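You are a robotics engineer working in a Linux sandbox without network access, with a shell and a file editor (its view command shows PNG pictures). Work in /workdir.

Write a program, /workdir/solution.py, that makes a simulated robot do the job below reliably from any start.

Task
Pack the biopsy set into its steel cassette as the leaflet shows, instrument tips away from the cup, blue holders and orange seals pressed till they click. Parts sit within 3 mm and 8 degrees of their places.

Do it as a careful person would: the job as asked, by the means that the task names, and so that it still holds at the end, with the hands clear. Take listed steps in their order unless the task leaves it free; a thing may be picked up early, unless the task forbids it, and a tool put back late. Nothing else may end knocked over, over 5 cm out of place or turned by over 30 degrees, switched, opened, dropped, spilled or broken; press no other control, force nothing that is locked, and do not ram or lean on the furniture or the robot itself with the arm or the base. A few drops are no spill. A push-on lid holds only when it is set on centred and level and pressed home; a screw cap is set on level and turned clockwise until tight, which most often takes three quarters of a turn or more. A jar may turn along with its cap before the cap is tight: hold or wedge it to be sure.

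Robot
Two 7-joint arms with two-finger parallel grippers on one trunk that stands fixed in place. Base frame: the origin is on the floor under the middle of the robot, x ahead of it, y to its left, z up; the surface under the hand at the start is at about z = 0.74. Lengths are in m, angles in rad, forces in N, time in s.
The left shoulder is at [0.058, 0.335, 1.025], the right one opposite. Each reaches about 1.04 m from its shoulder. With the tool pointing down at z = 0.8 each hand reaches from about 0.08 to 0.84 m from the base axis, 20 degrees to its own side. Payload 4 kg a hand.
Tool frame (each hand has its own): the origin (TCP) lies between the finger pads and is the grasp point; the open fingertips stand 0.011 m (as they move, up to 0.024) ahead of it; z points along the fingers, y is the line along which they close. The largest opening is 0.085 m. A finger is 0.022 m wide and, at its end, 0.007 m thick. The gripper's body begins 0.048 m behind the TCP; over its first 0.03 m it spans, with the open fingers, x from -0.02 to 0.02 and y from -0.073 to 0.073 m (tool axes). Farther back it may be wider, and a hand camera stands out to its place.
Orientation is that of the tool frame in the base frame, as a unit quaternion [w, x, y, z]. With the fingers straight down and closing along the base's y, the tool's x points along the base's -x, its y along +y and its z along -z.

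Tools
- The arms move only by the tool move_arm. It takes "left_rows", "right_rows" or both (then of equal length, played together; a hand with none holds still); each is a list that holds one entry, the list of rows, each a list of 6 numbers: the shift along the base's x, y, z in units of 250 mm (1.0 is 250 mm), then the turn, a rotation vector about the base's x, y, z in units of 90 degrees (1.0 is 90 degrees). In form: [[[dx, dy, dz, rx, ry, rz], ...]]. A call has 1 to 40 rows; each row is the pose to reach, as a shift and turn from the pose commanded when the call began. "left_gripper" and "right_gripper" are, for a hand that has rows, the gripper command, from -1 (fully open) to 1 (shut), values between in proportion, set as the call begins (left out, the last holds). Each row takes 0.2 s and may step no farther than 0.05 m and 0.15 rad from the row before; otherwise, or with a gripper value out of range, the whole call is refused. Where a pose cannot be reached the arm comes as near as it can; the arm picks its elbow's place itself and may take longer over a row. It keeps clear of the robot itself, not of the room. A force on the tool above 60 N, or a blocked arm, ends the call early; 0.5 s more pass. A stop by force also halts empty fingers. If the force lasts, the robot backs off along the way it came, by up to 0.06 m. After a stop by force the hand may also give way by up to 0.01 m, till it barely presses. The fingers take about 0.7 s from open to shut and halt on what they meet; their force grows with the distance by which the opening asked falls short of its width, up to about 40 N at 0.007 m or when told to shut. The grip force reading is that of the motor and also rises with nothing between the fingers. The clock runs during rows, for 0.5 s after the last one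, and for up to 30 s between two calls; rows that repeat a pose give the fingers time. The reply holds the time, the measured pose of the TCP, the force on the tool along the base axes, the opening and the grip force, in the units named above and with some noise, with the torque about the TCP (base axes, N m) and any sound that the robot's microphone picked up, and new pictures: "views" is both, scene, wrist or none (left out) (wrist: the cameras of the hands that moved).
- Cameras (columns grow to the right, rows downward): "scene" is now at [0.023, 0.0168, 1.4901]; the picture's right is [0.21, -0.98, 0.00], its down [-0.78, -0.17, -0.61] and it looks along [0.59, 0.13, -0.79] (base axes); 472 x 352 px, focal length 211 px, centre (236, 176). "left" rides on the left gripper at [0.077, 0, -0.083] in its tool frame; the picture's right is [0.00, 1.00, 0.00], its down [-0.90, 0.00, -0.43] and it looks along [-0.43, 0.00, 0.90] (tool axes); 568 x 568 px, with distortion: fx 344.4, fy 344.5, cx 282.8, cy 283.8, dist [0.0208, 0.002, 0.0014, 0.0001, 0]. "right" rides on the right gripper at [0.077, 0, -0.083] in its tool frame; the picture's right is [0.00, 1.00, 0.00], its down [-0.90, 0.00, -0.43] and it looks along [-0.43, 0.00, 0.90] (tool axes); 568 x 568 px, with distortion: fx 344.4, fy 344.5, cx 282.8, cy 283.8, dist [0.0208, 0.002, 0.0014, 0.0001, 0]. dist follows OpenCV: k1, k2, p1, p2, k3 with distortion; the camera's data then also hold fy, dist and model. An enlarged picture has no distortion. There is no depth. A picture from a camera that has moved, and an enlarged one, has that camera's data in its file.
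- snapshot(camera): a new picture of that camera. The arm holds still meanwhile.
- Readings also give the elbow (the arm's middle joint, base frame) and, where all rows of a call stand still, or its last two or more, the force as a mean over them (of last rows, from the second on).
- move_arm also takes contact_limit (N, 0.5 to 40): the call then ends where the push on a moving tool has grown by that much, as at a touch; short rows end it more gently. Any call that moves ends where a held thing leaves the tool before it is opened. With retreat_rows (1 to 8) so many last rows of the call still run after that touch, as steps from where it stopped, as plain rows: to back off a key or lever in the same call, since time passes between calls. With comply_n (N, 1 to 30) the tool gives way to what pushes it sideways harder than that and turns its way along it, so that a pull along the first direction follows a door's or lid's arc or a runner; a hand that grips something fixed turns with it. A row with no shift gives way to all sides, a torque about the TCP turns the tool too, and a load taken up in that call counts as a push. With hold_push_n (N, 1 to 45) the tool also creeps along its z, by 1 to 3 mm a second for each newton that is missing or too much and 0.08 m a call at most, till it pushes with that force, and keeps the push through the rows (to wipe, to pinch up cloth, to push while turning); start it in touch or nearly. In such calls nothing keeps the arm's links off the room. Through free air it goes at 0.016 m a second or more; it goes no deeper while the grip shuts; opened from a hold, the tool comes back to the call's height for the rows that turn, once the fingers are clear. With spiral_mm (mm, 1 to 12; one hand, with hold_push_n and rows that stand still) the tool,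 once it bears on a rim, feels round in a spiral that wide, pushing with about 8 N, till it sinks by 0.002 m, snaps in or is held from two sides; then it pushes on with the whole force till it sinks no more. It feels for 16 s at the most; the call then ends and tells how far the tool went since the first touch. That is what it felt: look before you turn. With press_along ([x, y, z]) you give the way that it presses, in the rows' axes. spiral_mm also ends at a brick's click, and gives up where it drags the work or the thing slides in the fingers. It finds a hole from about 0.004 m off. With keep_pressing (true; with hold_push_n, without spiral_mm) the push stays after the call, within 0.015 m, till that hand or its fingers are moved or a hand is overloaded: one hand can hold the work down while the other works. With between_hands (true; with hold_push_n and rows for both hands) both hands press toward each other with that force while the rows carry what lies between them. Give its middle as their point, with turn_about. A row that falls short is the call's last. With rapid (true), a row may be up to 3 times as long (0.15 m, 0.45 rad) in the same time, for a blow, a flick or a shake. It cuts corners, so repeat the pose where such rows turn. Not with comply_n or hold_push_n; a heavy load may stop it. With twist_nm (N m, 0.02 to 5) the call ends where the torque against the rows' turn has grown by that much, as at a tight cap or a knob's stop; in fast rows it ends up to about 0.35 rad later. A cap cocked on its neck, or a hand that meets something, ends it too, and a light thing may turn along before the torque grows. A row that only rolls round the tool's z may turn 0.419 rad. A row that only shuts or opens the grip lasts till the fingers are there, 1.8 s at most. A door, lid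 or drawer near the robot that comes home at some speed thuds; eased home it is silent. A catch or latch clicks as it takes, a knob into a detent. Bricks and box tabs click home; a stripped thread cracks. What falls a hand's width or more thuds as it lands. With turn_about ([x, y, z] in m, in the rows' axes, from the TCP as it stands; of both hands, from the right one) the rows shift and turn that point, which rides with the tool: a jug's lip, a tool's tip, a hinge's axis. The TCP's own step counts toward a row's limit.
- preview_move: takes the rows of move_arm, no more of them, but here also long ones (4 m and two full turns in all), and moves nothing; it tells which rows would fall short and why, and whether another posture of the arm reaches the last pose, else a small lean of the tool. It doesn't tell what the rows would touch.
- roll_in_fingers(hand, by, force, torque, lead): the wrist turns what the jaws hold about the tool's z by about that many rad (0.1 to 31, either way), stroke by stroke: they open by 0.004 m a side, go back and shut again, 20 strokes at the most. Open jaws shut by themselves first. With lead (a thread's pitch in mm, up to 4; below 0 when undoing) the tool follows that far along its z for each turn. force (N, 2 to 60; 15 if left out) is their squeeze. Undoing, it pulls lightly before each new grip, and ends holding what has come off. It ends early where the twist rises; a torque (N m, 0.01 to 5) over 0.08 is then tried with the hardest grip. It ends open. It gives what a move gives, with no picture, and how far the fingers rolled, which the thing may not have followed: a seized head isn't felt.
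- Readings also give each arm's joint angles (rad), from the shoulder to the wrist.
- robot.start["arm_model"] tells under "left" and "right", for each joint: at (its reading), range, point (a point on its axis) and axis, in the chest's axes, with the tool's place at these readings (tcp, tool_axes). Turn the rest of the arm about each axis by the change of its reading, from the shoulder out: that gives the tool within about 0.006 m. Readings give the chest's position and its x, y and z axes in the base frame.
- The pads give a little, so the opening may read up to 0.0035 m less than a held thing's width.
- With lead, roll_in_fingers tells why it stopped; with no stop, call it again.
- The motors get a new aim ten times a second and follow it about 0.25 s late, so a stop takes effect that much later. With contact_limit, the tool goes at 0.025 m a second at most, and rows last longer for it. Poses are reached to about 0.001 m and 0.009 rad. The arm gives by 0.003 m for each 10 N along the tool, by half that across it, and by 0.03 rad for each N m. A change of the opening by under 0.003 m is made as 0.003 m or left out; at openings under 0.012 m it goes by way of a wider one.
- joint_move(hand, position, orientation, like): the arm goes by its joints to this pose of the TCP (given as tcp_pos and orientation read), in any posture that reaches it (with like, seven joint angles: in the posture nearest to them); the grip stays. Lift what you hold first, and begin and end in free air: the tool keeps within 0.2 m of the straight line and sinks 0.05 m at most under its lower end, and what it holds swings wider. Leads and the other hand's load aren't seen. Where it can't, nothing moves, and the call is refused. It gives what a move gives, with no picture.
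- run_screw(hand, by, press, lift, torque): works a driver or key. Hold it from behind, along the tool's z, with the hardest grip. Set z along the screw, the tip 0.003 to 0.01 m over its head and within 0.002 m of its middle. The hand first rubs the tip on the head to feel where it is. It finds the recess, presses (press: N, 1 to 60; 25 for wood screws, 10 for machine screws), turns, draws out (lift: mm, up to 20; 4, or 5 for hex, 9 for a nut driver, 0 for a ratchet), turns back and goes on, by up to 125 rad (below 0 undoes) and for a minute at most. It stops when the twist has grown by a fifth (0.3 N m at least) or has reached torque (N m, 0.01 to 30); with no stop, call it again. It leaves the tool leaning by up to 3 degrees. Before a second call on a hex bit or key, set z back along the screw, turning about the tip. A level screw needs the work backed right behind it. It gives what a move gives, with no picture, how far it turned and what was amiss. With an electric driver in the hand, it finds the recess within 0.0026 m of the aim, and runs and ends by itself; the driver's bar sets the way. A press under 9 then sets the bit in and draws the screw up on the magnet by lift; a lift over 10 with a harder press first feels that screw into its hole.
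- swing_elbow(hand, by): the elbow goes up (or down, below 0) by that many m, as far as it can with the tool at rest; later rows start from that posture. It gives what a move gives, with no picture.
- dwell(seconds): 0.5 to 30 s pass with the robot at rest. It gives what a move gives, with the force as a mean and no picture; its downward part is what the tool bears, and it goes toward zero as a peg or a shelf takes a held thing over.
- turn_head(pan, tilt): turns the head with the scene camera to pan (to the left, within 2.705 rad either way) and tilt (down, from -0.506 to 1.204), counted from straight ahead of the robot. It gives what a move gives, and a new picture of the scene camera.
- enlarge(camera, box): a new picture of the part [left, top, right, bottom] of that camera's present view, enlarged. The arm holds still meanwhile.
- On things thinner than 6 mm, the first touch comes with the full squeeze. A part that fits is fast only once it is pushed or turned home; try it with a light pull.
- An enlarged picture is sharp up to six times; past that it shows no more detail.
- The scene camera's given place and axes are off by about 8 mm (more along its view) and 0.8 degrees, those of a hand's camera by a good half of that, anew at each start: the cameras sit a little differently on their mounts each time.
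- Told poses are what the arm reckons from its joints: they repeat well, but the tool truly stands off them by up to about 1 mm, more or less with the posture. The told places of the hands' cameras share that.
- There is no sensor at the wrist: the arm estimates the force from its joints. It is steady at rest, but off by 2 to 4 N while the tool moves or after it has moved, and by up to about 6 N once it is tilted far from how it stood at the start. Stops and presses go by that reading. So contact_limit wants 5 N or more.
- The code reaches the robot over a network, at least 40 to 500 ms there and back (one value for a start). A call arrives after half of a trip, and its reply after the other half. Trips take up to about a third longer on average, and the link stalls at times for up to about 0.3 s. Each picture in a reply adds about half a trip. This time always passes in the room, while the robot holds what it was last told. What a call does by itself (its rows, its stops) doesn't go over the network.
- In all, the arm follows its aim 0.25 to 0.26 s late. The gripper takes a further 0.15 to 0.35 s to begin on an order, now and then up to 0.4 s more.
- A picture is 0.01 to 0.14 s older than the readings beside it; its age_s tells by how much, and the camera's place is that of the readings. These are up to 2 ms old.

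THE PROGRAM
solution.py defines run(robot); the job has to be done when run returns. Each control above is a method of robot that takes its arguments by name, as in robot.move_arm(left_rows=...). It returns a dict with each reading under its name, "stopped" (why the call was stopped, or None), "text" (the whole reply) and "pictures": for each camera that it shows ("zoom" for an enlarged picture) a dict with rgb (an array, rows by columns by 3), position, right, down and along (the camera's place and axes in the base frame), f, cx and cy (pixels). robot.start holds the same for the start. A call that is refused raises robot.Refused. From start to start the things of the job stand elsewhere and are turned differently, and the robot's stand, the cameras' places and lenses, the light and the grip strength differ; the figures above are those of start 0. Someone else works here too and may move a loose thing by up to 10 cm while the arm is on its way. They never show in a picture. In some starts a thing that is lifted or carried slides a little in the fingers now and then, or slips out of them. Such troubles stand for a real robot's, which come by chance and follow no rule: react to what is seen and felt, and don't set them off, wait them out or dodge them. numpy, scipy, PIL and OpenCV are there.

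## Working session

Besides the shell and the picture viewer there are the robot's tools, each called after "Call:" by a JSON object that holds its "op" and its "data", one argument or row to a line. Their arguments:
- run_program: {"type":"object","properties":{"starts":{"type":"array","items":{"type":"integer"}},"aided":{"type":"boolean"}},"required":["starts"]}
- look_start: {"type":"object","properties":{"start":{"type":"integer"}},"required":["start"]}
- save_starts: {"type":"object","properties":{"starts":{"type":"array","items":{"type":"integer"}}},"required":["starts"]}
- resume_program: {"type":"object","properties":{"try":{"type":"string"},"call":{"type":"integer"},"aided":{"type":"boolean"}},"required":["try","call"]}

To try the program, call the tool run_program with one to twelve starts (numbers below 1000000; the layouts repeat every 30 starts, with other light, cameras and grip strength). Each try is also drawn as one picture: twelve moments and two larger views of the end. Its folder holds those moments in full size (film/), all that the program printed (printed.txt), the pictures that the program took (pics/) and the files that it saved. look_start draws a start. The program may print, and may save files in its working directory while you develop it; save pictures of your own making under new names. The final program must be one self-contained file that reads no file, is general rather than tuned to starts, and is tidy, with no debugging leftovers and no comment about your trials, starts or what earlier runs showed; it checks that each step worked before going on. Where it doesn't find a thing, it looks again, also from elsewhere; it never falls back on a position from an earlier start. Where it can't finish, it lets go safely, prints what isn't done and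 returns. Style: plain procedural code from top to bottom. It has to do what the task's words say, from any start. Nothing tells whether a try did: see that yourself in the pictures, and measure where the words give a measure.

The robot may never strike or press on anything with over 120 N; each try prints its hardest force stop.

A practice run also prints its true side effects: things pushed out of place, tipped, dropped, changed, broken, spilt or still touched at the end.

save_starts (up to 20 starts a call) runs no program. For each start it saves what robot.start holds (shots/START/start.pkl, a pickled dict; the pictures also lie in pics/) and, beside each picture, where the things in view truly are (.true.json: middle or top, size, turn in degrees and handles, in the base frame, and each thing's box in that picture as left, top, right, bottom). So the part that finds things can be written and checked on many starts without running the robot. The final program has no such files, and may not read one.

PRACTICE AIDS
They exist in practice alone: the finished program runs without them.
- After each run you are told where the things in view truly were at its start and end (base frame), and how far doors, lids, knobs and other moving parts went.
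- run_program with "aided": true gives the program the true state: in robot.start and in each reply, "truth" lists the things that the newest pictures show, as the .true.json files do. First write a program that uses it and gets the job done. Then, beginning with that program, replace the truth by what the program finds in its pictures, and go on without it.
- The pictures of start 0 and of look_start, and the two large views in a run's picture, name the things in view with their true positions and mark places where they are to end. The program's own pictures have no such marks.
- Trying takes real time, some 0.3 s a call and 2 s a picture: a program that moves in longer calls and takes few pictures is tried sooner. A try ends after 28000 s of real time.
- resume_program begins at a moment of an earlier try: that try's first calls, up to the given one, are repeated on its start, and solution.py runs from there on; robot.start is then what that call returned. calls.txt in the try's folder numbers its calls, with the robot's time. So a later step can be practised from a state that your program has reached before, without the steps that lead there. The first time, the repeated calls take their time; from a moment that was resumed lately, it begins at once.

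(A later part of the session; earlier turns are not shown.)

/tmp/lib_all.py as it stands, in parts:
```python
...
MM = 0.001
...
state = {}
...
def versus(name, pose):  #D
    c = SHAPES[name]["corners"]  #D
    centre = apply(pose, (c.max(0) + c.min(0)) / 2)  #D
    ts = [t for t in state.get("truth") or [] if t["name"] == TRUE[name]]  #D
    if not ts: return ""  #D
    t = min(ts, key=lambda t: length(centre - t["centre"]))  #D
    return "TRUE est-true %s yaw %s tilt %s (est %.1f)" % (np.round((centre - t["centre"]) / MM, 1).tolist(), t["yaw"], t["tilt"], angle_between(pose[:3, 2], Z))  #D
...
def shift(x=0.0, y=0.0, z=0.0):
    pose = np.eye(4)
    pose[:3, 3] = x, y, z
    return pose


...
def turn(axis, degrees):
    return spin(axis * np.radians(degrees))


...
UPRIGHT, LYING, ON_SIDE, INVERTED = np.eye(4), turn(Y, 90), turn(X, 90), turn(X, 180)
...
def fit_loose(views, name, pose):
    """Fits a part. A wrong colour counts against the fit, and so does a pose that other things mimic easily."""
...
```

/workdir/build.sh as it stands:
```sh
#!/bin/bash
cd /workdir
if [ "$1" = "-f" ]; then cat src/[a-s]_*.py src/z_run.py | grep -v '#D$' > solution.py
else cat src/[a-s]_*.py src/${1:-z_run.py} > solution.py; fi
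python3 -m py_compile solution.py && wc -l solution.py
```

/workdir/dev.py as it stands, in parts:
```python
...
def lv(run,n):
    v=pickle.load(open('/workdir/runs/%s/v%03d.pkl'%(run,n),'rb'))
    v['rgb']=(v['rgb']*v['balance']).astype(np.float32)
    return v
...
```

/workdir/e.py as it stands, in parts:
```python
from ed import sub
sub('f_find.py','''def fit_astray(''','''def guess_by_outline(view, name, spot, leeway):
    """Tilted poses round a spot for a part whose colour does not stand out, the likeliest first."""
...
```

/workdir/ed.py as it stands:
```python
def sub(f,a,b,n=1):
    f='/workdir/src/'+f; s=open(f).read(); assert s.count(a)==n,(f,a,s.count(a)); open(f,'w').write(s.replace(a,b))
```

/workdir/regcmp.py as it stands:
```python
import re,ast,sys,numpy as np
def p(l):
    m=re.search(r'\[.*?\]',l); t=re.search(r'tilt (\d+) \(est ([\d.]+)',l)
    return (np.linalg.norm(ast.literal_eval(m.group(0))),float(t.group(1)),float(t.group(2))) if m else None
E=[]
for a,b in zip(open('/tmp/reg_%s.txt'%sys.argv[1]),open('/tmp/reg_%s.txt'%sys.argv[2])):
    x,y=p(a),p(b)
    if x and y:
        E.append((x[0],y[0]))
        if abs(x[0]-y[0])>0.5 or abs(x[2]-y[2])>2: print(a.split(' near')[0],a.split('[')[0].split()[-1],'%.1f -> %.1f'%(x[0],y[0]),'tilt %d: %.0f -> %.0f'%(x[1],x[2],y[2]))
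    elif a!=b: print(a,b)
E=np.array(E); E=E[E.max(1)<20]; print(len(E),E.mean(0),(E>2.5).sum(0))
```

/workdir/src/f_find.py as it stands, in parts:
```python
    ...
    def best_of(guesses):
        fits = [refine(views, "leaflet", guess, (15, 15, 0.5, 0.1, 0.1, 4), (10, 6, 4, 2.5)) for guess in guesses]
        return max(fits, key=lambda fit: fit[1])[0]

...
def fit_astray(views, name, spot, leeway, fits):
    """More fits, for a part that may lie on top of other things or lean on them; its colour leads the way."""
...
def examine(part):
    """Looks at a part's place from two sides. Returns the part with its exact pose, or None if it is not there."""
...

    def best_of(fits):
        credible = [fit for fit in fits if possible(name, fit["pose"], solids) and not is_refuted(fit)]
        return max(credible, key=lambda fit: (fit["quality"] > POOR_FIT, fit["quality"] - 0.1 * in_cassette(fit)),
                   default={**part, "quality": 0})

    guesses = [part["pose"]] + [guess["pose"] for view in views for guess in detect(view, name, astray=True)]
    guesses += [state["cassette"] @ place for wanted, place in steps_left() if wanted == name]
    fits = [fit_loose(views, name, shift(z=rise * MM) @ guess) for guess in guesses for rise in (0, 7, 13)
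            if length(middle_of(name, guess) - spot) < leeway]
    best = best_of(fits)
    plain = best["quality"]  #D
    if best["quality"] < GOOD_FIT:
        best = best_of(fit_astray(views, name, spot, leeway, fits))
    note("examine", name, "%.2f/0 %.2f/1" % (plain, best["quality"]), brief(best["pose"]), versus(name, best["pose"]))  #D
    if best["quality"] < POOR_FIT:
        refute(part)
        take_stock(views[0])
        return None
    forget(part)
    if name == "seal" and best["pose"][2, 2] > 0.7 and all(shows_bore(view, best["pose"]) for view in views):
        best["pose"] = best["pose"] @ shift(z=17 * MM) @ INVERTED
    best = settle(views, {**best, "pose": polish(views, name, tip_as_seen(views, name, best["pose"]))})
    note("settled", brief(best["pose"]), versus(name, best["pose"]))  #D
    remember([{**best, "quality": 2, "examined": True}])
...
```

```bash
cd /workdir && python3 - <<'EOF'
from ed import sub
sub('f_find.py','''shift(z=rise * MM) @ guess) for guess in guesses for rise in (0, 7, 13)''','''shift(z=rise * MM) @ guess) for guess in guesses for rise in (0, 7)''')
EOF
./build.sh && rm -f log.txt && time python3 ex1.py 043_start305 34 bar 2>&1 | tail -20; cat log.txt | cut -c1-260
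cat > ex4.py <<'EOF'
from dev import *
R,n,name='043_start305',34,'bar'
views=[lv(R,k) for k in (n,n+1)]; state.update(views[1]['state']); state['refuted']=[]
import dev; dev.look_twice=lambda *a: views
part=max((p for p in state['loose'] if p['name']==name),key=lambda p:p['quality'])
p=examine(part)
print(p['quality'],versus(name,p['pose']))
for k in (90,180,270):
    flip=p['pose']@shift(z=11.5*MM)@turn(X,k)@shift(z=-11.5*MM)
    f=fit_loose(views,name,flip)
    print(k,f['quality'],versus(name,f['pose']))
EOF
python3 ex4.py
```

```text
1838 solution.py
examine bar 0.64/0 0.64/1 [503.9, -7.3, 778.4] [-81.9, -160.0, -1.2] TRUE est-true [-0.1, -0.2, -3.1] yaw 36.0 tilt 0 (est 179.2)
settled [503.8, -7.2, 778.3] [82.1, 160.1, 1.0] TRUE est-true [-0.1, -0.0, -3.2] yaw 36.0 tilt 0 (est 179.4)
stock bar 2.00 [504, -7, 771]; seal 0.91 [692, -438, 747]; bar 0.89 [631, 342, 745]; seal 0.88 [473, -356, 747]; white bush 0.82 [690, -337, 770]; yellow obturator 0.78 [559, 222, 766]; pink bush 0.72 [669, -397, 762]; lid 0.72 [552, -50, 768]; black bush 0.71 [659,
in place False
plan bar 11.23 513 | take left g93 0.0 [477, 29, 786, 1, 0, -54] | meeting left g93 0.0 [455, 5, 885, -45, 0, 0] | take right g104 0.0 [500, -21, 885, 45, 0, 0] | place right g104 0.9 [519, -260, 773, 0, 0, 90] | take right g60 0.9 [519, -305, 773, 0, 0, -90] | meeting right g60 0.2 [539, -22, 902, 29, -8, -29] | take left g7 0.1 [510, 30, 898, -62, 1, -19] | seat left g7 0.0 [708, 28, 788, 0, -16, 0]
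examine bar 0.64/0 0.64/1 [503.9, -7.3, 778.4] [-81.9, -160.0, -1.2] TRUE est-true [-0.1, -0.2, -3.1] yaw 36.0 tilt 0 (est 179.2)
settled [503.8, -7.2, 778.3] [82.1, 160.1, 1.0] TRUE est-true [-0.1, -0.0, -3.2] yaw 36.0 tilt 0 (est 179.4)
stock bar 2.00 [504, -7, 771]; seal 0.91 [692, -438, 747]; bar 0.89 [631, 342, 745]; seal 0.88 [473, -356, 747]; white bush 0.82 [690, -337, 770]; yellow obturator 0.78 [559, 222, 766]; pink bush 0.72 [669, -397, 762]; lid 0.72 [552, -50, 768]; black bush 0.71 [659,
0.6433620385678485 TRUE est-true [-0.1, -0.0, -3.2] yaw 36.0 tilt 0 (est 179.4)
90 0.1339665101349565 TRUE est-true [0.2, 0.2, -3.3] yaw 36.0 tilt 0 (est 90.1)
180 0.7362865017645693 TRUE est-true [-0.4, -0.3, -0.3] yaw 36.0 tilt 0 (est 0.4)
270 0.1398300326035814 TRUE est-true [-0.4, -0.2, -3.1] yaw 36.0 tilt 0 (est 90.3)
real	0m13.856s
user	0m13.975s
sys	0m0.081s
cat: log.txt: No such file or directory
```

```bash
cd /workdir && ls runs | cut -d_ -f1 | uniq -c | tail -15; du -sh runs; (time python3 reg.py barA 'bar' runs/043_* runs/033_* runs/032_*) 2>&1 | tail -4
```

```text
     12 020
      8 021
     12 022
     12 023
     12 024
      8 025
     12 026
      8 027
     12 028
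      6 029
      8 030
      1 031
     10 032
     12 033
     12 043
31G	runs

real	2m4.688s
user	4m1.624s
sys	0m0.287s
```

```bash
cd /workdir && python3 - <<'EOF'
from ed import sub
sub('f_find.py','''        best = best_of(fit_astray(views, name, spot, leeway, fits))
''','''        best = best_of(fit_astray(views, name, spot, leeway, fits))
    if name == "bar":  # Seen from above, its notches are all that tells which way up it is.
        best = best_of([best, fit_loose(views, name, best["pose"] @ shift(z=23 * MM) @ INVERTED)])
''')
EOF
./build.sh && (time python3 reg.py barB 'bar' runs/043_* runs/033_* runs/032_*) 2>&1 | tail -4; python3 regcmp.py barA barB; df -h /workdir | tail -1
```

```text
1840 solution.py

real	2m2.975s
user	3m59.232s
sys	0m0.199s
043_start305 34 bar 0.64 3.2 -> 0.6 tilt 0: 179 -> 0
83 [1.01039922 0.97885142] [1 0]
/dev/vda        252G   33G   49G  41% /
```

```bash
cd /workdir && cp -r src src_044 && ./build.sh -f && cp solution.py final_candidate.py && ./build.sh
```

```text
1791 solution.py
1840 solution.py
```

Call:
{"op": "run_program", "data": {
  "starts": [378,198,192,228,222,189,190,191,193,194,195,196],
  "aided": true
}}

```text
start 378: the program ran to its end; ended at 1365 s after 812 calls; force stops 0; side effects: none; picture: runs/044_start378/film.png
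truly, at the start (base frame, m): ball probe middle [0.618, 0.254, 0.765], turned 180.0 degrees; blunt obturator middle [0.618, 0.322, 0.765], turned 180.0 degrees; tissue tamper middle [0.618, 0.22, 0.765], turned 180.0 degrees; depth gauge middle [0.617, 0.289, 0.765], turned -180.0 degrees; white guide bush middle [0.749, -0.173, 0.762], turned 79.0 degrees; black guide bush middle [0.715, -0.249, 0.754], turned -70.0 degrees; pink guide bush middle [0.499, -0.223, 0.746], turned -103.0 degrees; small steel cup middle [0.503, -0.163, 0.759], turned 72.0 degrees; steam indicator vial middle [0.59, -0.193, 0.764], turned -145.0 degrees; cassette lid middle [0.602, 0.05, 0.766], turned -90.0 degrees; notched silicone bar middle [0.79, 0.367, 0.751], turned 90.0 degrees; notched silicone bar middle [0.651, 0.447, 0.746], turned 163.0 degrees; silicone guide block middle [0.782, -0.216, 0.755], turned 2.0 degrees; tamper seal middle [0.786, -0.308, 0.748], turned -119.0 degrees; tamper seal middle [0.498, 0.066, 0.748], turned 84.0 degrees; biopsy set board middle [0.685, 0.05, 0.755], turned -90.0 degrees
truly, at the end (base frame, m): ball probe middle [0.721, 0.093, 0.769], turned -90.0 degrees; blunt obturator middle [0.75, 0.094, 0.769], turned -91.0 degrees; tissue tamper middle [0.781, 0.093, 0.769], turned -90.0 degrees; depth gauge middle [0.81, 0.093, 0.769], turned -90.0 degrees; white guide bush middle [0.716, -0.035, 0.771], turned 66.0 degrees; black guide bush middle [0.741, -0.035, 0.771], turned -116.0 degrees; pink guide bush middle [0.766, -0.036, 0.771], turned 19.0 degrees; small steel cup middle [0.807, -0.024, 0.766], turned -53.0 degrees; steam indicator vial middle [0.745, 0.0, 0.768], turned -130.0 degrees; cassette lid middle [0.765, 0.051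, 0.798], turned -91.0 degrees; notched silicone bar middle [0.765, 0.044, 0.764], turned 90.0 degrees; notched silicone bar middle [0.765, 0.128, 0.764], turned 90.0 degrees; silicone guide block middle [0.741, -0.036, 0.76], turned -91.0 degrees; tamper seal middle [0.764, -0.08, 0.8], turned -71.0 degrees; tamper seal middle [0.766, 0.18, 0.8], turned 22.0 degrees
Mishap with the seal: it is no longer there
The set is packed and sealed.

start 198: the program ran to its end; ended at 1367 s after 794 calls; force stops 0; side effects: none; picture: runs/044_start198/film.png
truly, at the start (base frame, m): ball probe middle [0.618, 0.254, 0.765], turned 180.0 degrees; blunt obturator middle [0.618, 0.322, 0.765], turned 180.0 degrees; tissue tamper middle [0.618, 0.22, 0.765], turned 180.0 degrees; depth gauge middle [0.617, 0.289, 0.765], turned -180.0 degrees; white guide bush middle [0.749, -0.173, 0.762], turned 79.0 degrees; black guide bush middle [0.715, -0.249, 0.754], turned -70.0 degrees; pink guide bush middle [0.499, -0.223, 0.746], turned -103.0 degrees; small steel cup middle [0.503, -0.163, 0.759], turned 72.0 degrees; steam indicator vial middle [0.59, -0.193, 0.764], turned -145.0 degrees; cassette lid middle [0.602, 0.05, 0.766], turned -90.0 degrees; notched silicone bar middle [0.79, 0.367, 0.751], turned 90.0 degrees; notched silicone bar middle [0.651, 0.447, 0.746], turned 163.0 degrees; silicone guide block middle [0.782, -0.216, 0.755], turned 2.0 degrees; tamper seal middle [0.786, -0.308, 0.748], turned -119.0 degrees; tamper seal middle [0.498, 0.066, 0.748], turned 84.0 degrees; biopsy set board middle [0.685, 0.05, 0.755], turned -90.0 degrees
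truly, at the end (base frame, m): ball probe middle [0.721, 0.095, 0.769], turned -90.0 degrees; blunt obturator middle [0.75, 0.093, 0.769], turned -90.0 degrees; tissue tamper middle [0.78, 0.094, 0.769], turned -90.0 degrees; depth gauge middle [0.811, 0.094, 0.769], turned -90.0 degrees; white guide bush middle [0.715, -0.035, 0.771], turned 66.0 degrees; black guide bush middle [0.74, -0.035, 0.771], turned -124.0 degrees; pink guide bush middle [0.766, -0.035, 0.771], turned 18.0 degrees; small steel cup middle [0.807, -0.023, 0.766], turned -48.0 degrees; cassette lid middle [0.766, 0.05, 0.798], turned -90.0 degrees; notched silicone bar middle [0.765, 0.045, 0.764], turned 90.0 degrees; notched silicone bar middle [0.765, 0.129, 0.764], turned 90.0 degrees; silicone guide block middle [0.74, -0.035, 0.76], turned -90.0 degrees; tamper seal middle [0.764, -0.079, 0.8], turned -68.0 degrees; tamper seal middle [0.766, 0.181, 0.8], turned 68.0 degrees
The set is packed and sealed.

start 192: the program ran to its end; ended at 1512 s after 766 calls; force stops 0; side effects: none; picture: runs/044_start192/film.png
truly, at the start (base frame, m): ball probe middle [0.517, 0.104, 0.765], turned 180.0 degrees; blunt obturator middle [0.517, 0.172, 0.765], turned -180.0 degrees; tissue tamper middle [0.517, 0.07, 0.765], turned -180.0 degrees; depth gauge middle [0.517, 0.139, 0.765], turned 180.0 degrees; white guide bush middle [0.638, -0.324, 0.762], turned 105.0 degrees; black guide bush middle [0.619, -0.383, 0.762], turned 6.0 degrees; pink guide bush middle [0.398, -0.115, 0.754], turned 41.0 degrees; small steel cup middle [0.696, -0.406, 0.758], turned 116.0 degrees; steam indicator vial middle [0.48, -0.385, 0.764], turned -125.0 degrees; cassette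 lid middle [0.502, -0.1, 0.766], turned -90.0 degrees; notched silicone bar middle [0.449, 0.254, 0.746], turned 62.0 degrees; notched silicone bar middle [0.704, 0.208, 0.752], turned 90.0 degrees; silicone guide block middle [0.695, -0.355, 0.755], turned -90.0 degrees; tamper seal middle [0.805, -0.392, 0.748], turned -107.0 degrees; tamper seal middle [0.5, -0.43, 0.748], turned -158.0 degrees; biopsy set board middle [0.585, -0.1, 0.755], turned -90.0 degrees
truly, at the end (base frame, m): ball probe middle [0.62, -0.055, 0.769], turned -90.0 degrees; blunt obturator middle [0.65, -0.057, 0.769], turned -90.0 degrees; tissue tamper middle [0.681, -0.057, 0.769], turned -90.0 degrees; depth gauge middle [0.71, -0.057, 0.769], turned -90.0 degrees; white guide bush middle [0.616, -0.186, 0.771], turned 113.0 degrees; black guide bush middle [0.641, -0.186, 0.771], turned 25.0 degrees; pink guide bush middle [0.666, -0.186, 0.771], turned -53.0 degrees; small steel cup middle [0.707, -0.174, 0.766], turned 157.0 degrees; steam indicator vial middle [0.645, -0.15, 0.768], turned 173.0 degrees; cassette lid middle [0.665, -0.1, 0.798], turned -90.0 degrees; notched silicone bar middle [0.665, -0.106, 0.764], turned 89.0 degrees; notched silicone bar middle [0.665, -0.022, 0.764], turned 90.0 degrees; silicone guide block middle [0.64, -0.186, 0.76], turned -90.0 degrees; tamper seal middle [0.664, -0.23, 0.8], turned -65.0 degrees
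Mishap with the red probe: it is not in its place
The set is packed and sealed.

start 228: the program ran to its end; ended at 1322 s after 562 calls; force stops 0; side effects: none; picture: runs/044_start228/film.png
truly, at the start (base frame, m): ball probe middle [0.618, 0.254, 0.765], turned 180.0 degrees; blunt obturator middle [0.618, 0.322, 0.765], turned 180.0 degrees; tissue tamper middle [0.618, 0.22, 0.765], turned 180.0 degrees; depth gauge middle [0.617, 0.289, 0.765], turned -180.0 degrees; white guide bush middle [0.749, -0.173, 0.762], turned 79.0 degrees; black guide bush middle [0.715, -0.249, 0.754], turned -70.0 degrees; pink guide bush middle [0.499, -0.223, 0.746], turned -103.0 degrees; small steel cup middle [0.503, -0.163, 0.759], turned 72.0 degrees; steam indicator vial middle [0.59, -0.193, 0.764], turned -145.0 degrees; cassette lid middle [0.602, 0.05, 0.766], turned -90.0 degrees; notched silicone bar middle [0.79, 0.367, 0.751], turned 90.0 degrees; notched silicone bar middle [0.651, 0.447, 0.746], turned 163.0 degrees; silicone guide block middle [0.782, -0.216, 0.755], turned 2.0 degrees; tamper seal middle [0.786, -0.308, 0.748], turned -119.0 degrees; tamper seal middle [0.498, 0.066, 0.748], turned 84.0 degrees; biopsy set board middle [0.685, 0.05, 0.755], turned -90.0 degrees
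truly, at the end (base frame, m): ball probe middle [0.721, 0.095, 0.769], turned -90.0 degrees; blunt obturator middle [0.75, 0.095, 0.769], turned -90.0 degrees; tissue tamper middle [0.78, 0.096, 0.769], turned -90.0 degrees; depth gauge middle [0.811, 0.095, 0.769], turned -90.0 degrees; white guide bush middle [0.724, -0.058, 0.766], turned 68.0 degrees; small steel cup middle [0.502, -0.163, 0.758], turned 73.0 degrees; cassette lid middle [0.602, 0.05, 0.766], turned -90.0 degrees; notched silicone bar middle [0.765, 0.045, 0.764], turned 90.0 degrees; notched silicone bar middle [0.765, 0.129, 0.764], turned 90.0 degrees; silicone guide block middle [0.741, -0.035, 0.76], turned -90.0 degrees; tamper seal middle [0.498, 0.066, 0.748], turned 84.0 degrees
Mishap with the bar: it slipped out of the fingers
Mishap with the white bush: it slipped out of the fingers
Mishap with the white bush: the fingers missed it
Mishap with the white bush: the fingers missed it
Mishap with the white bush: the fingers missed it
Mishap with the white bush: the fingers missed it
Mishap with the white bush: the fingers missed it
Mishap with the white bush: the fingers missed it
Mishap with the white bush: the fingers missed it
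Mishap with the white bush: the fingers missed it
Stopped, white bush: the fingers missed it
Not done: white bush, black bush, pink bush, vial, cup, lid, seal, seal

start 222: the program ran to its end; ended at 1160 s after 716 calls; force stops 0; side effects: none; picture: runs/044_start222/film.png
truly, at the start (base frame, m): ball probe middle [0.517, 0.104, 0.765], turned 180.0 degrees; blunt obturator middle [0.517, 0.172, 0.765], turned -180.0 degrees; tissue tamper middle [0.517, 0.07, 0.765], turned -180.0 degrees; depth gauge middle [0.517, 0.139, 0.765], turned 180.0 degrees; white guide bush middle [0.638, -0.324, 0.762], turned 105.0 degrees; black guide bush middle [0.619, -0.383, 0.762], turned 6.0 degrees; pink guide bush middle [0.398, -0.115, 0.754], turned 41.0 degrees; small steel cup middle [0.696, -0.406, 0.758], turned 116.0 degrees; steam indicator vial middle [0.48, -0.385, 0.764], turned -125.0 degrees; cassette lid middle [0.502, -0.1, 0.766], turned -90.0 degrees; notched silicone bar middle [0.449, 0.254, 0.746], turned 62.0 degrees; notched silicone bar middle [0.704, 0.208, 0.752], turned 90.0 degrees; silicone guide block middle [0.695, -0.355, 0.755], turned -90.0 degrees; tamper seal middle [0.805, -0.392, 0.748], turned -107.0 degrees; tamper seal middle [0.5, -0.43, 0.748], turned -158.0 degrees; biopsy set board middle [0.585, -0.1, 0.755], turned -90.0 degrees
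truly, at the end (base frame, m): ball probe middle [0.62, -0.056, 0.769], turned -90.0 degrees; blunt obturator middle [0.651, -0.058, 0.769], turned -90.0 degrees; tissue tamper middle [0.68, -0.056, 0.769], turned -90.0 degrees; depth gauge middle [0.709, -0.056, 0.769], turned -90.0 degrees; white guide bush middle [0.616, -0.186, 0.771], turned 112.0 degrees; black guide bush middle [0.641, -0.186, 0.771], turned 38.0 degrees; pink guide bush middle [0.666, -0.186, 0.771], turned -54.0 degrees; small steel cup middle [0.707, -0.174, 0.766], turned 158.0 degrees; steam indicator vial middle [0.645, -0.15, 0.768], turned 174.0 degrees; cassette lid middle [0.665, -0.101, 0.798], turned -90.0 degrees; notched silicone bar middle [0.665, -0.106, 0.764], turned 90.0 degrees; notched silicone bar middle [0.665, -0.022, 0.764], turned 90.0 degrees; silicone guide block middle [0.64, -0.186, 0.76], turned -90.0 degrees; tamper seal middle [0.664, -0.23, 0.8], turned -65.0 degrees
The set is packed and sealed.

start 189: the program ran to its end; ended at 1266 s after 779 calls; force stops 0; side effects: none; picture: runs/044_start189/film.png
truly, at the start (base frame, m): ball probe middle [0.568, 0.154, 0.765], turned 180.0 degrees; blunt obturator middle [0.568, 0.222, 0.765], turned 180.0 degrees; tissue tamper middle [0.568, 0.12, 0.765], turned 180.0 degrees; depth gauge middle [0.567, 0.189, 0.765], turned -180.0 degrees; white guide bush middle [0.66, -0.275, 0.762], turned -90.0 degrees; black guide bush middle [0.71, -0.358, 0.746], turned 179.0 degrees; pink guide bush middle [0.721, -0.253, 0.762], turned -134.0 degrees; small steel cup middle [0.635, -0.377, 0.754], turned 14.0 degrees; steam indicator vial middle [0.59, -0.318, 0.764], turned 150.0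 degrees; cassette lid middle [0.552, -0.05, 0.766], turned -90.0 degrees; notched silicone bar middle [0.716, 0.231, 0.754], turned 99.0 degrees; notched silicone bar middle [0.517, 0.333, 0.746], turned 37.0 degrees; silicone guide block middle [0.745, -0.305, 0.755], turned -90.0 degrees; tamper seal middle [0.769, -0.4, 0.748], turned 2.0 degrees; tamper seal middle [0.927, -0.269, 0.748], turned -123.0 degrees; biopsy set board middle [0.635, -0.05, 0.755], turned -90.0 degrees
truly, at the end (base frame, m): ball probe middle [0.67, -0.006, 0.769], turned -90.0 degrees; blunt obturator middle [0.701, -0.007, 0.769], turned -90.0 degrees; tissue tamper middle [0.73, -0.006, 0.769], turned -90.0 degrees; depth gauge middle [0.76, -0.007, 0.769], turned -90.0 degrees; white guide bush middle [0.665, -0.135, 0.771], turned -90.0 degrees; black guide bush middle [0.69, -0.135, 0.771], turned 41.0 degrees; pink guide bush middle [0.716, -0.135, 0.771], turned -118.0 degrees; small steel cup middle [0.757, -0.124, 0.766], turned 75.0 degrees; steam indicator vial middle [0.695, -0.1, 0.768], turned 119.0 degrees; cassette lid middle [0.715, -0.051, 0.798], turned -90.0 degrees; notched silicone bar middle [0.716, 0.028, 0.764], turned -90.0 degrees; notched silicone bar middle [0.715, -0.056, 0.764], turned 90.0 degrees; silicone guide block middle [0.691, -0.136, 0.76], turned -90.0 degrees; tamper seal middle [0.714, -0.18, 0.8], turned 47.0 degrees
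The set is packed and sealed.

start 190: the program ran to its end; ended at 1356 s after 803 calls; force stops 0; side effects: none; picture: runs/044_start190/film.png
truly, at the start (base frame, m): ball probe middle [0.568, 0.154, 0.765], turned 180.0 degrees; blunt obturator middle [0.568, 0.222, 0.765], turned 180.0 degrees; tissue tamper middle [0.568, 0.12, 0.765], turned 180.0 degrees; depth gauge middle [0.567, 0.189, 0.765], turned -180.0 degrees; white guide bush middle [0.67, -0.357, 0.746], turned 172.0 degrees; black guide bush middle [0.739, -0.349, 0.754], turned 119.0 degrees; pink guide bush middle [0.449, -0.098, 0.754], turned -158.0 degrees; small steel cup middle [0.554, -0.385, 0.754], turned -64.0 degrees; steam indicator vial middle [0.5, -0.375, 0.756], turned -141.0 degrees; cassette lid middle [0.552, -0.05, 0.766], turned -90.0 degrees; notched silicone bar middle [0.794, 0.212, 0.754], turned -54.0 degrees; notched silicone bar middle [0.632, 0.283, 0.746], turned 104.0 degrees; silicone guide block middle [0.722, -0.273, 0.755], turned -36.0 degrees; tamper seal middle [0.785, -0.23, 0.756], turned 170.0 degrees; tamper seal middle [0.432, -0.209, 0.748], turned 27.0 degrees; biopsy set board middle [0.635, -0.05, 0.755], turned -90.0 degrees
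truly, at the end (base frame, m): ball probe middle [0.671, -0.006, 0.769], turned -90.0 degrees; blunt obturator middle [0.701, -0.006, 0.769], turned -90.0 degrees; tissue tamper middle [0.731, -0.006, 0.769], turned -90.0 degrees; depth gauge middle [0.761, -0.006, 0.769], turned -90.0 degrees; white guide bush middle [0.667, -0.135, 0.771], turned 21.0 degrees; black guide bush middle [0.693, -0.135, 0.771], turned 127.0 degrees; pink guide bush middle [0.718, -0.135, 0.771], turned 127.0 degrees; small steel cup middle [0.758, -0.123, 0.766], turned -109.0 degrees; steam indicator vial middle [0.696, -0.099, 0.768], turned 178.0 degrees; cassette lid middle [0.716, -0.05, 0.798], turned -90.0 degrees; notched silicone bar middle [0.716, -0.055, 0.764], turned 90.0 degrees; notched silicone bar middle [0.716, 0.029, 0.764], turned 90.0 degrees; silicone guide block middle [0.692, -0.135, 0.76], turned -90.0 degrees; tamper seal middle [0.716, 0.081, 0.8], turned -146.0 degrees; tamper seal middle [0.716, -0.179, 0.8], turned -79.0 degrees
The set is packed and sealed.

start 191: the program ran to its end; ended at 1317 s after 799 calls; force stops 0; side effects: none; picture: runs/044_start191/film.png
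truly, at the start (base frame, m): ball probe middle [0.518, 0.204, 0.765], turned 180.0 degrees; blunt obturator middle [0.518, 0.272, 0.765], turned 180.0 degrees; tissue tamper middle [0.518, 0.17, 0.765], turned 180.0 degrees; depth gauge middle [0.517, 0.239, 0.765], turned -180.0 degrees; white guide bush middle [0.699, -0.296, 0.754], turned -116.0 degrees; black guide bush middle [0.655, -0.307, 0.746], turned -13.0 degrees; pink guide bush middle [0.705, -0.171, 0.762], turned -41.0 degrees; small steel cup middle [0.581, -0.271, 0.762], turned -2.0 degrees; steam indicator vial middle [0.48, -0.323, 0.756], turned 107.0 degrees; cassette lid middle [0.502, 0.0, 0.766], turned -90.0 degrees; notched silicone bar middle [0.576, 0.394, 0.746], turned 118.0 degrees; notched silicone bar middle [0.393, 0.131, 0.746], turned -2.0 degrees; silicone guide block middle [0.695, -0.255, 0.755], turned -90.0 degrees; tamper seal middle [0.663, -0.33, 0.748], turned 91.0 degrees; tamper seal middle [0.792, -0.224, 0.748], turned -4.0 degrees; biopsy set board middle [0.585, 0.0, 0.755], turned -90.0 degrees
truly, at the end (base frame, m): ball probe middle [0.619, 0.044, 0.769], turned -90.0 degrees; blunt obturator middle [0.649, 0.043, 0.769], turned -90.0 degrees; tissue tamper middle [0.68, 0.043, 0.769], turned -90.0 degrees; depth gauge middle [0.71, 0.043, 0.769], turned -90.0 degrees; white guide bush middle [0.615, -0.085, 0.771], turned -112.0 degrees; black guide bush middle [0.641, -0.086, 0.771], turned -7.0 degrees; pink guide bush middle [0.666, -0.086, 0.771], turned -52.0 degrees; small steel cup middle [0.706, -0.073, 0.766], turned -47.0 degrees; cassette lid middle [0.664, 0.0, 0.798], turned -90.0 degrees; notched silicone bar middle [0.665, 0.078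, 0.764], turned 90.0 degrees; notched silicone bar middle [0.664, -0.006, 0.764], turned 90.0 degrees; silicone guide block middle [0.64, -0.086, 0.76], turned -90.0 degrees; tamper seal middle [0.664, -0.13, 0.8], turned 107.0 degrees
Mishap with the bar: it has slid in the fingers
The set is packed and sealed.

start 193: the program ran to its end; ended at 1478 s after 823 calls; force stops 0; side effects: none; picture: runs/044_start193/film.png
truly, at the start (base frame, m): ball probe middle [0.568, 0.154, 0.765], turned 180.0 degrees; blunt obturator middle [0.568, 0.222, 0.765], turned 180.0 degrees; tissue tamper middle [0.568, 0.12, 0.765], turned 180.0 degrees; depth gauge middle [0.567, 0.189, 0.765], turned -180.0 degrees; white guide bush middle [0.66, -0.275, 0.762], turned -90.0 degrees; black guide bush middle [0.66, -0.315, 0.762], turned -90.0 degrees; pink guide bush middle [0.503, -0.384, 0.754], turned -177.0 degrees; small steel cup middle [0.467, -0.337, 0.762], turned -90.0 degrees; steam indicator vial middle [0.542, -0.384, 0.756], turned -107.0 degrees; cassette lid middle [0.552, -0.05, 0.766], turned -90.0 degrees; notched silicone bar middle [0.714, 0.288, 0.746], turned 88.0 degrees; notched silicone bar middle [0.737, 0.163, 0.754], turned -95.0 degrees; silicone guide block middle [0.724, -0.329, 0.755], turned -128.0 degrees; tamper seal middle [0.432, 0.003, 0.748], turned 140.0 degrees; tamper seal middle [0.622, -0.33, 0.756], turned -115.0 degrees; biopsy set board middle [0.635, -0.05, 0.755], turned -90.0 degrees
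truly, at the end (base frame, m): ball probe middle [0.669, -0.007, 0.769], turned -90.0 degrees; blunt obturator middle [0.699, -0.007, 0.769], turned -90.0 degrees; tissue tamper middle [0.73, -0.007, 0.769], turned -90.0 degrees; depth gauge middle [0.759, -0.006, 0.769], turned -90.0 degrees; white guide bush middle [0.666, -0.136, 0.771], turned -90.0 degrees; black guide bush middle [0.691, -0.136, 0.771], turned -97.0 degrees; pink guide bush middle [0.716, -0.136, 0.771], turned 126.0 degrees; small steel cup middle [0.757, -0.124, 0.766], turned 0.0 degrees; steam indicator vial middle [0.695, -0.1, 0.768], turned -152.0 degrees; cassette lid middle [0.715, -0.05, 0.798], turned -90.0 degrees; notched silicone bar middle [0.715, 0.028, 0.764], turned -90.0 degrees; notched silicone bar middle [0.715, -0.056, 0.764], turned 90.0 degrees; silicone guide block middle [0.691, -0.136, 0.76], turned -90.0 degrees; tamper seal middle [0.715, -0.18, 0.8], turned 81.0 degrees
Mishap with the black bush: it slipped out of the fingers
Mishap with the black bush: it slipped out of the fingers
Mishap with the lid: it slipped out of the fingers
The set is packed and sealed.

start 194: the program ran to its end; ended at 1159 s after 673 calls; force stops 0; side effects: none; picture: runs/044_start194/film.png
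truly, at the start (base frame, m): ball probe middle [0.468, 0.254, 0.765], turned 180.0 degrees; blunt obturator middle [0.468, 0.322, 0.765], turned 180.0 degrees; tissue tamper middle [0.468, 0.22, 0.765], turned 180.0 degrees; depth gauge middle [0.467, 0.289, 0.765], turned -180.0 degrees; white guide bush middle [0.579, -0.184, 0.762], turned -122.0 degrees; black guide bush middle [0.56, -0.215, 0.762], turned -90.0 degrees; pink guide bush middle [0.625, -0.299, 0.754], turned -141.0 degrees; small steel cup middle [0.678, -0.301, 0.754], turned -44.0 degrees; steam indicator vial middle [0.561, -0.333, 0.756], turned 92.0 degrees; cassette lid middle [0.452, 0.05, 0.766], turned -90.0 degrees; notched silicone bar middle [0.607, 0.386, 0.75], turned 69.0 degrees; notched silicone bar middle [0.625, 0.25, 0.759], turned -90.0 degrees; silicone guide block middle [0.645, -0.205, 0.755], turned -90.0 degrees; tamper seal middle [0.505, -0.21, 0.756], turned 160.0 degrees; instrument cassette middle [0.615, 0.05, 0.775], turned -90.0 degrees; biopsy set board middle [0.535, 0.05, 0.755], turned -90.0 degrees
truly, at the end (base frame, m): ball probe middle [0.569, 0.094, 0.769], turned -90.0 degrees; blunt obturator middle [0.6, 0.092, 0.769], turned -90.0 degrees; tissue tamper middle [0.63, 0.094, 0.769], turned -90.0 degrees; depth gauge middle [0.661, 0.093, 0.769], turned -90.0 degrees; white guide bush middle [0.566, -0.036, 0.771], turned -142.0 degrees; pink guide bush middle [0.615, -0.036, 0.771], turned -140.0 degrees; small steel cup middle [0.656, -0.024, 0.766], turned -14.0 degrees; steam indicator vial middle [0.594, 0.0, 0.768], turned 76.0 degrees; cassette lid middle [0.615, 0.05, 0.798], turned -90.0 degrees; notched silicone bar middle [0.615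, 0.044, 0.764], turned 90.0 degrees; notched silicone bar middle [0.615, 0.128, 0.764], turned -90.0 degrees; silicone guide block middle [0.59, -0.036, 0.76], turned -90.0 degrees; tamper seal middle [0.614, -0.08, 0.8], turned 173.0 degrees
The set is packed and sealed.

start 195: the program ran to its end; ended at 1697 s after 791 calls; force stops 0; side effects: none; picture: runs/044_start195/film.png
truly, at the start (base frame, m): ball probe middle [0.518, 0.204, 0.765], turned 180.0 degrees; blunt obturator middle [0.518, 0.272, 0.765], turned 180.0 degrees; tissue tamper middle [0.518, 0.17, 0.765], turned 180.0 degrees; depth gauge middle [0.517, 0.239, 0.765], turned -180.0 degrees; white guide bush middle [0.713, -0.339, 0.754], turned -69.0 degrees; black guide bush middle [0.674, -0.244, 0.762], turned -149.0 degrees; pink guide bush middle [0.781, -0.212, 0.746], turned -93.0 degrees; small steel cup middle [0.583, -0.383, 0.754], turned -42.0 degrees; steam indicator vial middle [0.485, -0.331, 0.756], turned 98.0 degrees; cassette lid middle [0.502, 0.0, 0.766], turned -90.0 degrees; notched silicone bar middle [0.707, 0.291, 0.754], turned 79.0 degrees; notched silicone bar middle [0.639, 0.408, 0.746], turned -119.0 degrees; silicone guide block middle [0.723, -0.274, 0.755], turned -17.0 degrees; tamper seal middle [0.427, -0.337, 0.748], turned -145.0 degrees; tamper seal middle [0.631, -0.167, 0.756], turned 58.0 degrees; biopsy set board middle [0.585, 0.0, 0.755], turned -90.0 degrees
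truly, at the end (base frame, m): ball probe middle [0.619, 0.045, 0.769], turned -90.0 degrees; blunt obturator middle [0.65, 0.043, 0.769], turned -90.0 degrees; tissue tamper middle [0.68, 0.045, 0.769], turned -90.0 degrees; depth gauge middle [0.71, 0.044, 0.769], turned -90.0 degrees; white guide bush middle [0.616, -0.085, 0.771], turned -68.0 degrees; pink guide bush middle [0.666, -0.085, 0.771], turned 41.0 degrees; small steel cup middle [0.707, -0.072, 0.766], turned -72.0 degrees; steam indicator vial middle [0.645, -0.049, 0.768], turned -176.0 degrees; cassette lid middle [0.664, 0.002, 0.798], turned -90.0 degrees; notched silicone bar middle [0.665, 0.079, 0.764], turned 90.0 degrees; notched silicone bar middle [0.664, -0.005, 0.764], turned 90.0 degrees; silicone guide block middle [0.64, -0.085, 0.76], turned -90.0 degrees; tamper seal middle [0.664, -0.129, 0.8], turned -111.0 degrees
Mishap with the bar: it is no longer there
Mishap with the lid: it slipped out of the fingers
The set is packed and sealed.

start 196: the program ran to its end; ended at 1190 s after 746 calls; force stops 0; side effects: none; picture: runs/044_start196/film.png
truly, at the start (base frame, m): ball probe middle [0.518, 0.254, 0.765], turned 180.0 degrees; blunt obturator middle [0.518, 0.322, 0.765], turned 180.0 degrees; tissue tamper middle [0.518, 0.22, 0.765], turned 180.0 degrees; depth gauge middle [0.517, 0.289, 0.765], turned -180.0 degrees; white guide bush middle [0.61, -0.175, 0.762], turned -90.0 degrees; black guide bush middle [0.61, -0.215, 0.762], turned -90.0 degrees; pink guide bush middle [0.396, -0.224, 0.754], turned -109.0 degrees; small steel cup middle [0.527, -0.309, 0.754], turned -82.0 degrees; steam indicator vial middle [0.599, -0.277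, 0.756], turned 13.0 degrees; cassette lid middle [0.502, 0.05, 0.766], turned -90.0 degrees; notched silicone bar middle [0.736, 0.332, 0.754], turned 85.0 degrees; notched silicone bar middle [0.608, 0.415, 0.746], turned 74.0 degrees; silicone guide block middle [0.695, -0.205, 0.755], turned -90.0 degrees; tamper seal middle [0.803, -0.201, 0.748], turned -63.0 degrees; tamper seal middle [0.802, -0.298, 0.748], turned -28.0 degrees; biopsy set board middle [0.585, 0.05, 0.755], turned -90.0 degrees
truly, at the end (base frame, m): ball probe middle [0.62, 0.094, 0.769], turned -90.0 degrees; blunt obturator middle [0.651, 0.093, 0.769], turned -90.0 degrees; tissue tamper middle [0.68, 0.094, 0.769], turned -90.0 degrees; depth gauge middle [0.711, 0.095, 0.769], turned -90.0 degrees; white guide bush middle [0.617, -0.035, 0.771], turned -113.0 degrees; black guide bush middle [0.641, -0.035, 0.771], turned -98.0 degrees; pink guide bush middle [0.666, -0.035, 0.771], turned -71.0 degrees; small steel cup middle [0.708, -0.023, 0.766], turned -4.0 degrees; cassette lid middle [0.665, 0.052, 0.798], turned -90.0 degrees; notched silicone bar middle [0.665, 0.045, 0.764], turned -90.0 degrees; notched silicone bar middle [0.665, 0.129, 0.764], turned 90.0 degrees; silicone guide block middle [0.641, -0.035, 0.76], turned -90.0 degrees; tamper seal middle [0.665, -0.079, 0.8], turned -23.0 degrees
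The set is packed and sealed.
```

```bash
cd /workdir; cat tb.sh; grep -n -E "LOST|TROUBLE|examine|settled|plan |last look|opens|photo" runs/044_start228/log.txt | sed -n '/STEP white/,$p' | head -5; grep -n -E "STEP|LOST|TROUBLE|examine|settled|plan |last look|opens|photo" runs/044_start228/log.txt | sed -n '/STEP white/,$p' | cut -c1-250 | head -70
```

```text
#!/bin/bash
# tb.sh run pattern before after
grep -v 'stock\|  cassette' runs/$1/log.txt | grep -B${3:-10} -A${4:-1} "TROUBLE $2" | sed 's/  */ /g; s/, /,/g; s/TRUE est-true/T/; s/the commanded pose.*//' | cut -c1-215
472: 926.4   135 STEP white bush
475: 939.2   135     photo 83 right
477: 944.0   135     photo 84 right
478: 944.0   139 examine white bush 0.85/0 0.85/1 [749.5, -172.4, 747.7] [-0.3, -0.1, -0.6] TRUE est-true [0.5, 0.7, 0.2] yaw 79.0 tilt 0 (est 0.3)
479: 944.0   139 settled [749.4, -172.3, 748.2] [-0.0, -0.0, -0.7] TRUE est-true [0.4, 0.7, 0.7] yaw 79.0 tilt 0 (est 0.0)
481: 944.0   141 plan white bush 0.16 12 | take right g13 0.0 [743, -174, 788, 2, -16, 14] | seat right g13 0.2 [710, -36, 796, 0, -16, 0]
482: 944.0   141 opens 8
484: 953.8   141     photo 85 right
485: 953.8   141 last look white bush 0.91 0.96 [0.1, 0.0, -0.0] [-0.1, 0.1, -0.0] TRUE est-true [0.5, 0.8, 0.7] yaw 79.0 tilt 0 (est 0.1)
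492: 967.3   141 LOST white bush
493: 967.3   141 TROUBLE white bush it slipped out of the fingers
495: 971.3   141     photo 86 right
497: 976.0   141     photo 87 right
500: 976.0   144 examine white bush 0.77/0 0.77/1 [725.1, -58.1, 751.7] [-1.5, -0.8, 0.7] TRUE est-true [0.9, 0.3, 0.2] yaw 69.0 tilt 0 (est 1.6)
501: 976.0   144 settled [724.7, -57.5, 752.3] [-0.0, 0.0, 0.7] TRUE est-true [0.7, 0.5, 0.8] yaw 69.0 tilt 0 (est 0.0)
503: 976.0   147 plan white bush 3.93 270 | take right g12 3.7 [721, -57, 793, 0, -8, 1] | seat right g12 0.2 [713, -35, 796, 0, -8, 0]
504: 976.0   147 opens 8
506: 987.8   147     photo 88 right
507: 987.8   147 last look white bush 0.76 0.82 [0.1, -0.3, -0.0] [-0.0, 0.0, 0.1] TRUE est-true [0.9, 0.2, 0.8] yaw 69.0 tilt 0 (est 0.0)
516:1007.8   147 TROUBLE white bush the fingers missed it
518:1011.8   148     photo 89 right
520:1016.5   148     photo 90 right
523:1016.5   151 examine white bush 0.74/0 0.74/1 [724.9, -58.2, 751.7] [-0.8, -0.4, -0.1] TRUE est-true [0.8, 1.0, 0.2] yaw 68.0 tilt 0 (est 0.9)
524:1016.5   151 settled [724.7, -57.8, 752.2] [-0.0, -0.0, -0.0] TRUE est-true [0.7, 1.2, 0.7] yaw 68.0 tilt 0 (est 0.0)
526:1016.5   155 plan white bush 5.65 299 | take right g12 4.4 [721, -58, 793, 0, -8, 0] | seat right g12 1.2 [713, -35, 796, 0, -8, 0]
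527:1016.5   155 opens 8
529:1028.4   155     photo 91 right
530:1028.4   155 last look white bush 0.75 0.81 [0.2, -0.3, -0.0] [-0.0, 0.0, 0.0] TRUE est-true [1.0, 0.9, 0.7] yaw 68.0 tilt 0 (est 0.1)
536:1044.0   155 TROUBLE white bush the fingers missed it
538:1048.1   155     photo 92 right
540:1052.8   155     photo 93 right
543:1052.8   158 examine white bush 0.74/0 0.74/1 [724.7, -58.4, 751.6] [-0.7, -0.4, -0.1] TRUE est-true [0.6, 0.8, 0.1] yaw 68.0 tilt 0 (est 0.8)
544:1052.8   158 settled [724.5, -58.1, 752.2] [-0.0, -0.0, -0.1] TRUE est-true [0.5, 0.9, 0.7] yaw 68.0 tilt 0 (est 0.0)
546:1052.8   162 plan white bush 6.07 302 | take right g10 4.6 [721, -58, 793, -13, 0, 179] | seat right g10 1.5 [713, -34, 796, -12, 1, 165]
547:1052.8   162 opens 8
550:1069.9   162     photo 94 right
551:1069.9   162 last look white bush 0.74 0.64 [-0.4, -0.1, -0.1] [0.0, -0.0, 0.0] TRUE est-true [0.1, 0.8, 0.7] yaw 68.0 tilt 0 (est 0.1)
560:1090.2   162 TROUBLE white bush the fingers missed it
563:1099.3   162     photo 95 right
565:1104.2   162     photo 96 right
568:1104.2   165 examine white bush 0.73/0 0.73/1 [724.9, -58.3, 751.8] [-0.8, -0.4, 0.6] TRUE est-true [-0.2, -0.1, 0.3] yaw 68.0 tilt 0 (est 0.9)
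569:1104.2   165 settled [724.7, -58.0, 752.2] [-0.0, -0.0, 0.6] TRUE est-true [-0.3, 0.0, 0.7] yaw 68.0 tilt 0 (est 0.0)
571:1104.2   169 plan white bush 7.62 308 | take right g12 5.4 [721, -58, 793, 0, -8, 1] | seat right g12 2.2 [713, -35, 796, 0, -8, 0]
572:1104.2   169 opens 8
574:1115.7   169     photo 97 right
575:1115.7   169 last look white bush 0.77 0.74 [0.5, 0.0, -0.0] [0.0, 0.1, -0.0] TRUE est-true [0.2, 0.0, 0.7] yaw 68.0 tilt 0 (est 0.1)
584:1135.5   169 TROUBLE white bush the fingers missed it
586:1139.4   169     photo 98 right
588:1144.3   169     photo 99 right
591:1144.3   172 examine white bush 0.72/0 0.72/1 [724.9, -58.0, 751.7] [-0.8, -0.5, 0.7] TRUE est-true [-0.2, 0.2, 0.2] yaw 68.0 tilt 0 (est 0.9)
592:1144.3   172 settled [724.7, -57.7, 752.2] [-0.0, -0.0, 0.8] TRUE est-true [-0.3, 0.3, 0.7] yaw 68.0 tilt 0 (est 0.0)
594:1144.3   176 plan white bush 8.29 306 | take right g10 5.8 [721, -58, 793, 13, 0, -179] | seat right g10 2.5 [714, -34, 796, -12, 1, 165]
595:1144.3   176 opens 8
598:1161.5   176     photo 100 right
599:1161.5   176 last look white bush 0.73 0.63 [-0.7, -0.4, -0.1] [0.0, -0.1, 0.0] TRUE est-true [-1.0, -0.1, 0.7] yaw 68.0 tilt 0 (est 0.1)
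608:1181.9   176 TROUBLE white bush the fingers missed it
611:1191.1   176     photo 101 right
613:1196.1   176     photo 102 right
616:1196.1   180 examine white bush 0.72/0 0.72/1 [725.2, -58.2, 751.5] [-0.7, -0.5, -0.2] TRUE est-true [0.0, -0.0, -0.0] yaw 68.0 tilt 0 (est 0.8)
617:1196.1   180 settled [724.9, -57.9, 752.2] [-0.0, -0.0, -0.3] TRUE est-true [-0.1, 0.1, 0.7] yaw 68.0 tilt 0 (est 0.0)
619:1196.1   184 plan white bush 9.44 314 | take right g12 6.2 [722, -58, 793, 0, -8, 0] | seat right g12 3.2 [714, -35, 796, 0, -8, 0]
620:1196.1   184 opens 8
622:1208.3   184     photo 103 right
623:1208.3   184 last look white bush 0.75 0.79 [0.3, 0.1, -0.0] [0.0, 0.1, 0.0] TRUE est-true [0.3, 0.2, 0.7] yaw 68.0 tilt 0 (est 0.1)
629:1224.1   184 TROUBLE white bush the fingers missed it
631:1228.1   184     photo 104 right
633:1232.9   184     photo 105 right
636:1232.9   187 examine white bush 0.72/0 0.72/1 [725.0, -57.8, 751.6] [-0.8, -0.4, 0.5] TRUE est-true [-0.1, 0.4, 0.2] yaw 68.0 tilt 0 (est 0.9)
637:1232.9   187 settled [724.8, -57.5, 752.2] [-0.0, -0.0, 0.6] TRUE est-true [-0.2, 0.5, 0.7] yaw 68.0 tilt 0 (est 0.0)
639:1232.9   190 plan white bush 10.12 316 | take right g10 6.6 [722, -58, 793, 13, 0, -179] | seat right g10 3.5 [714, -34, 796, -12, 1, 165]
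```

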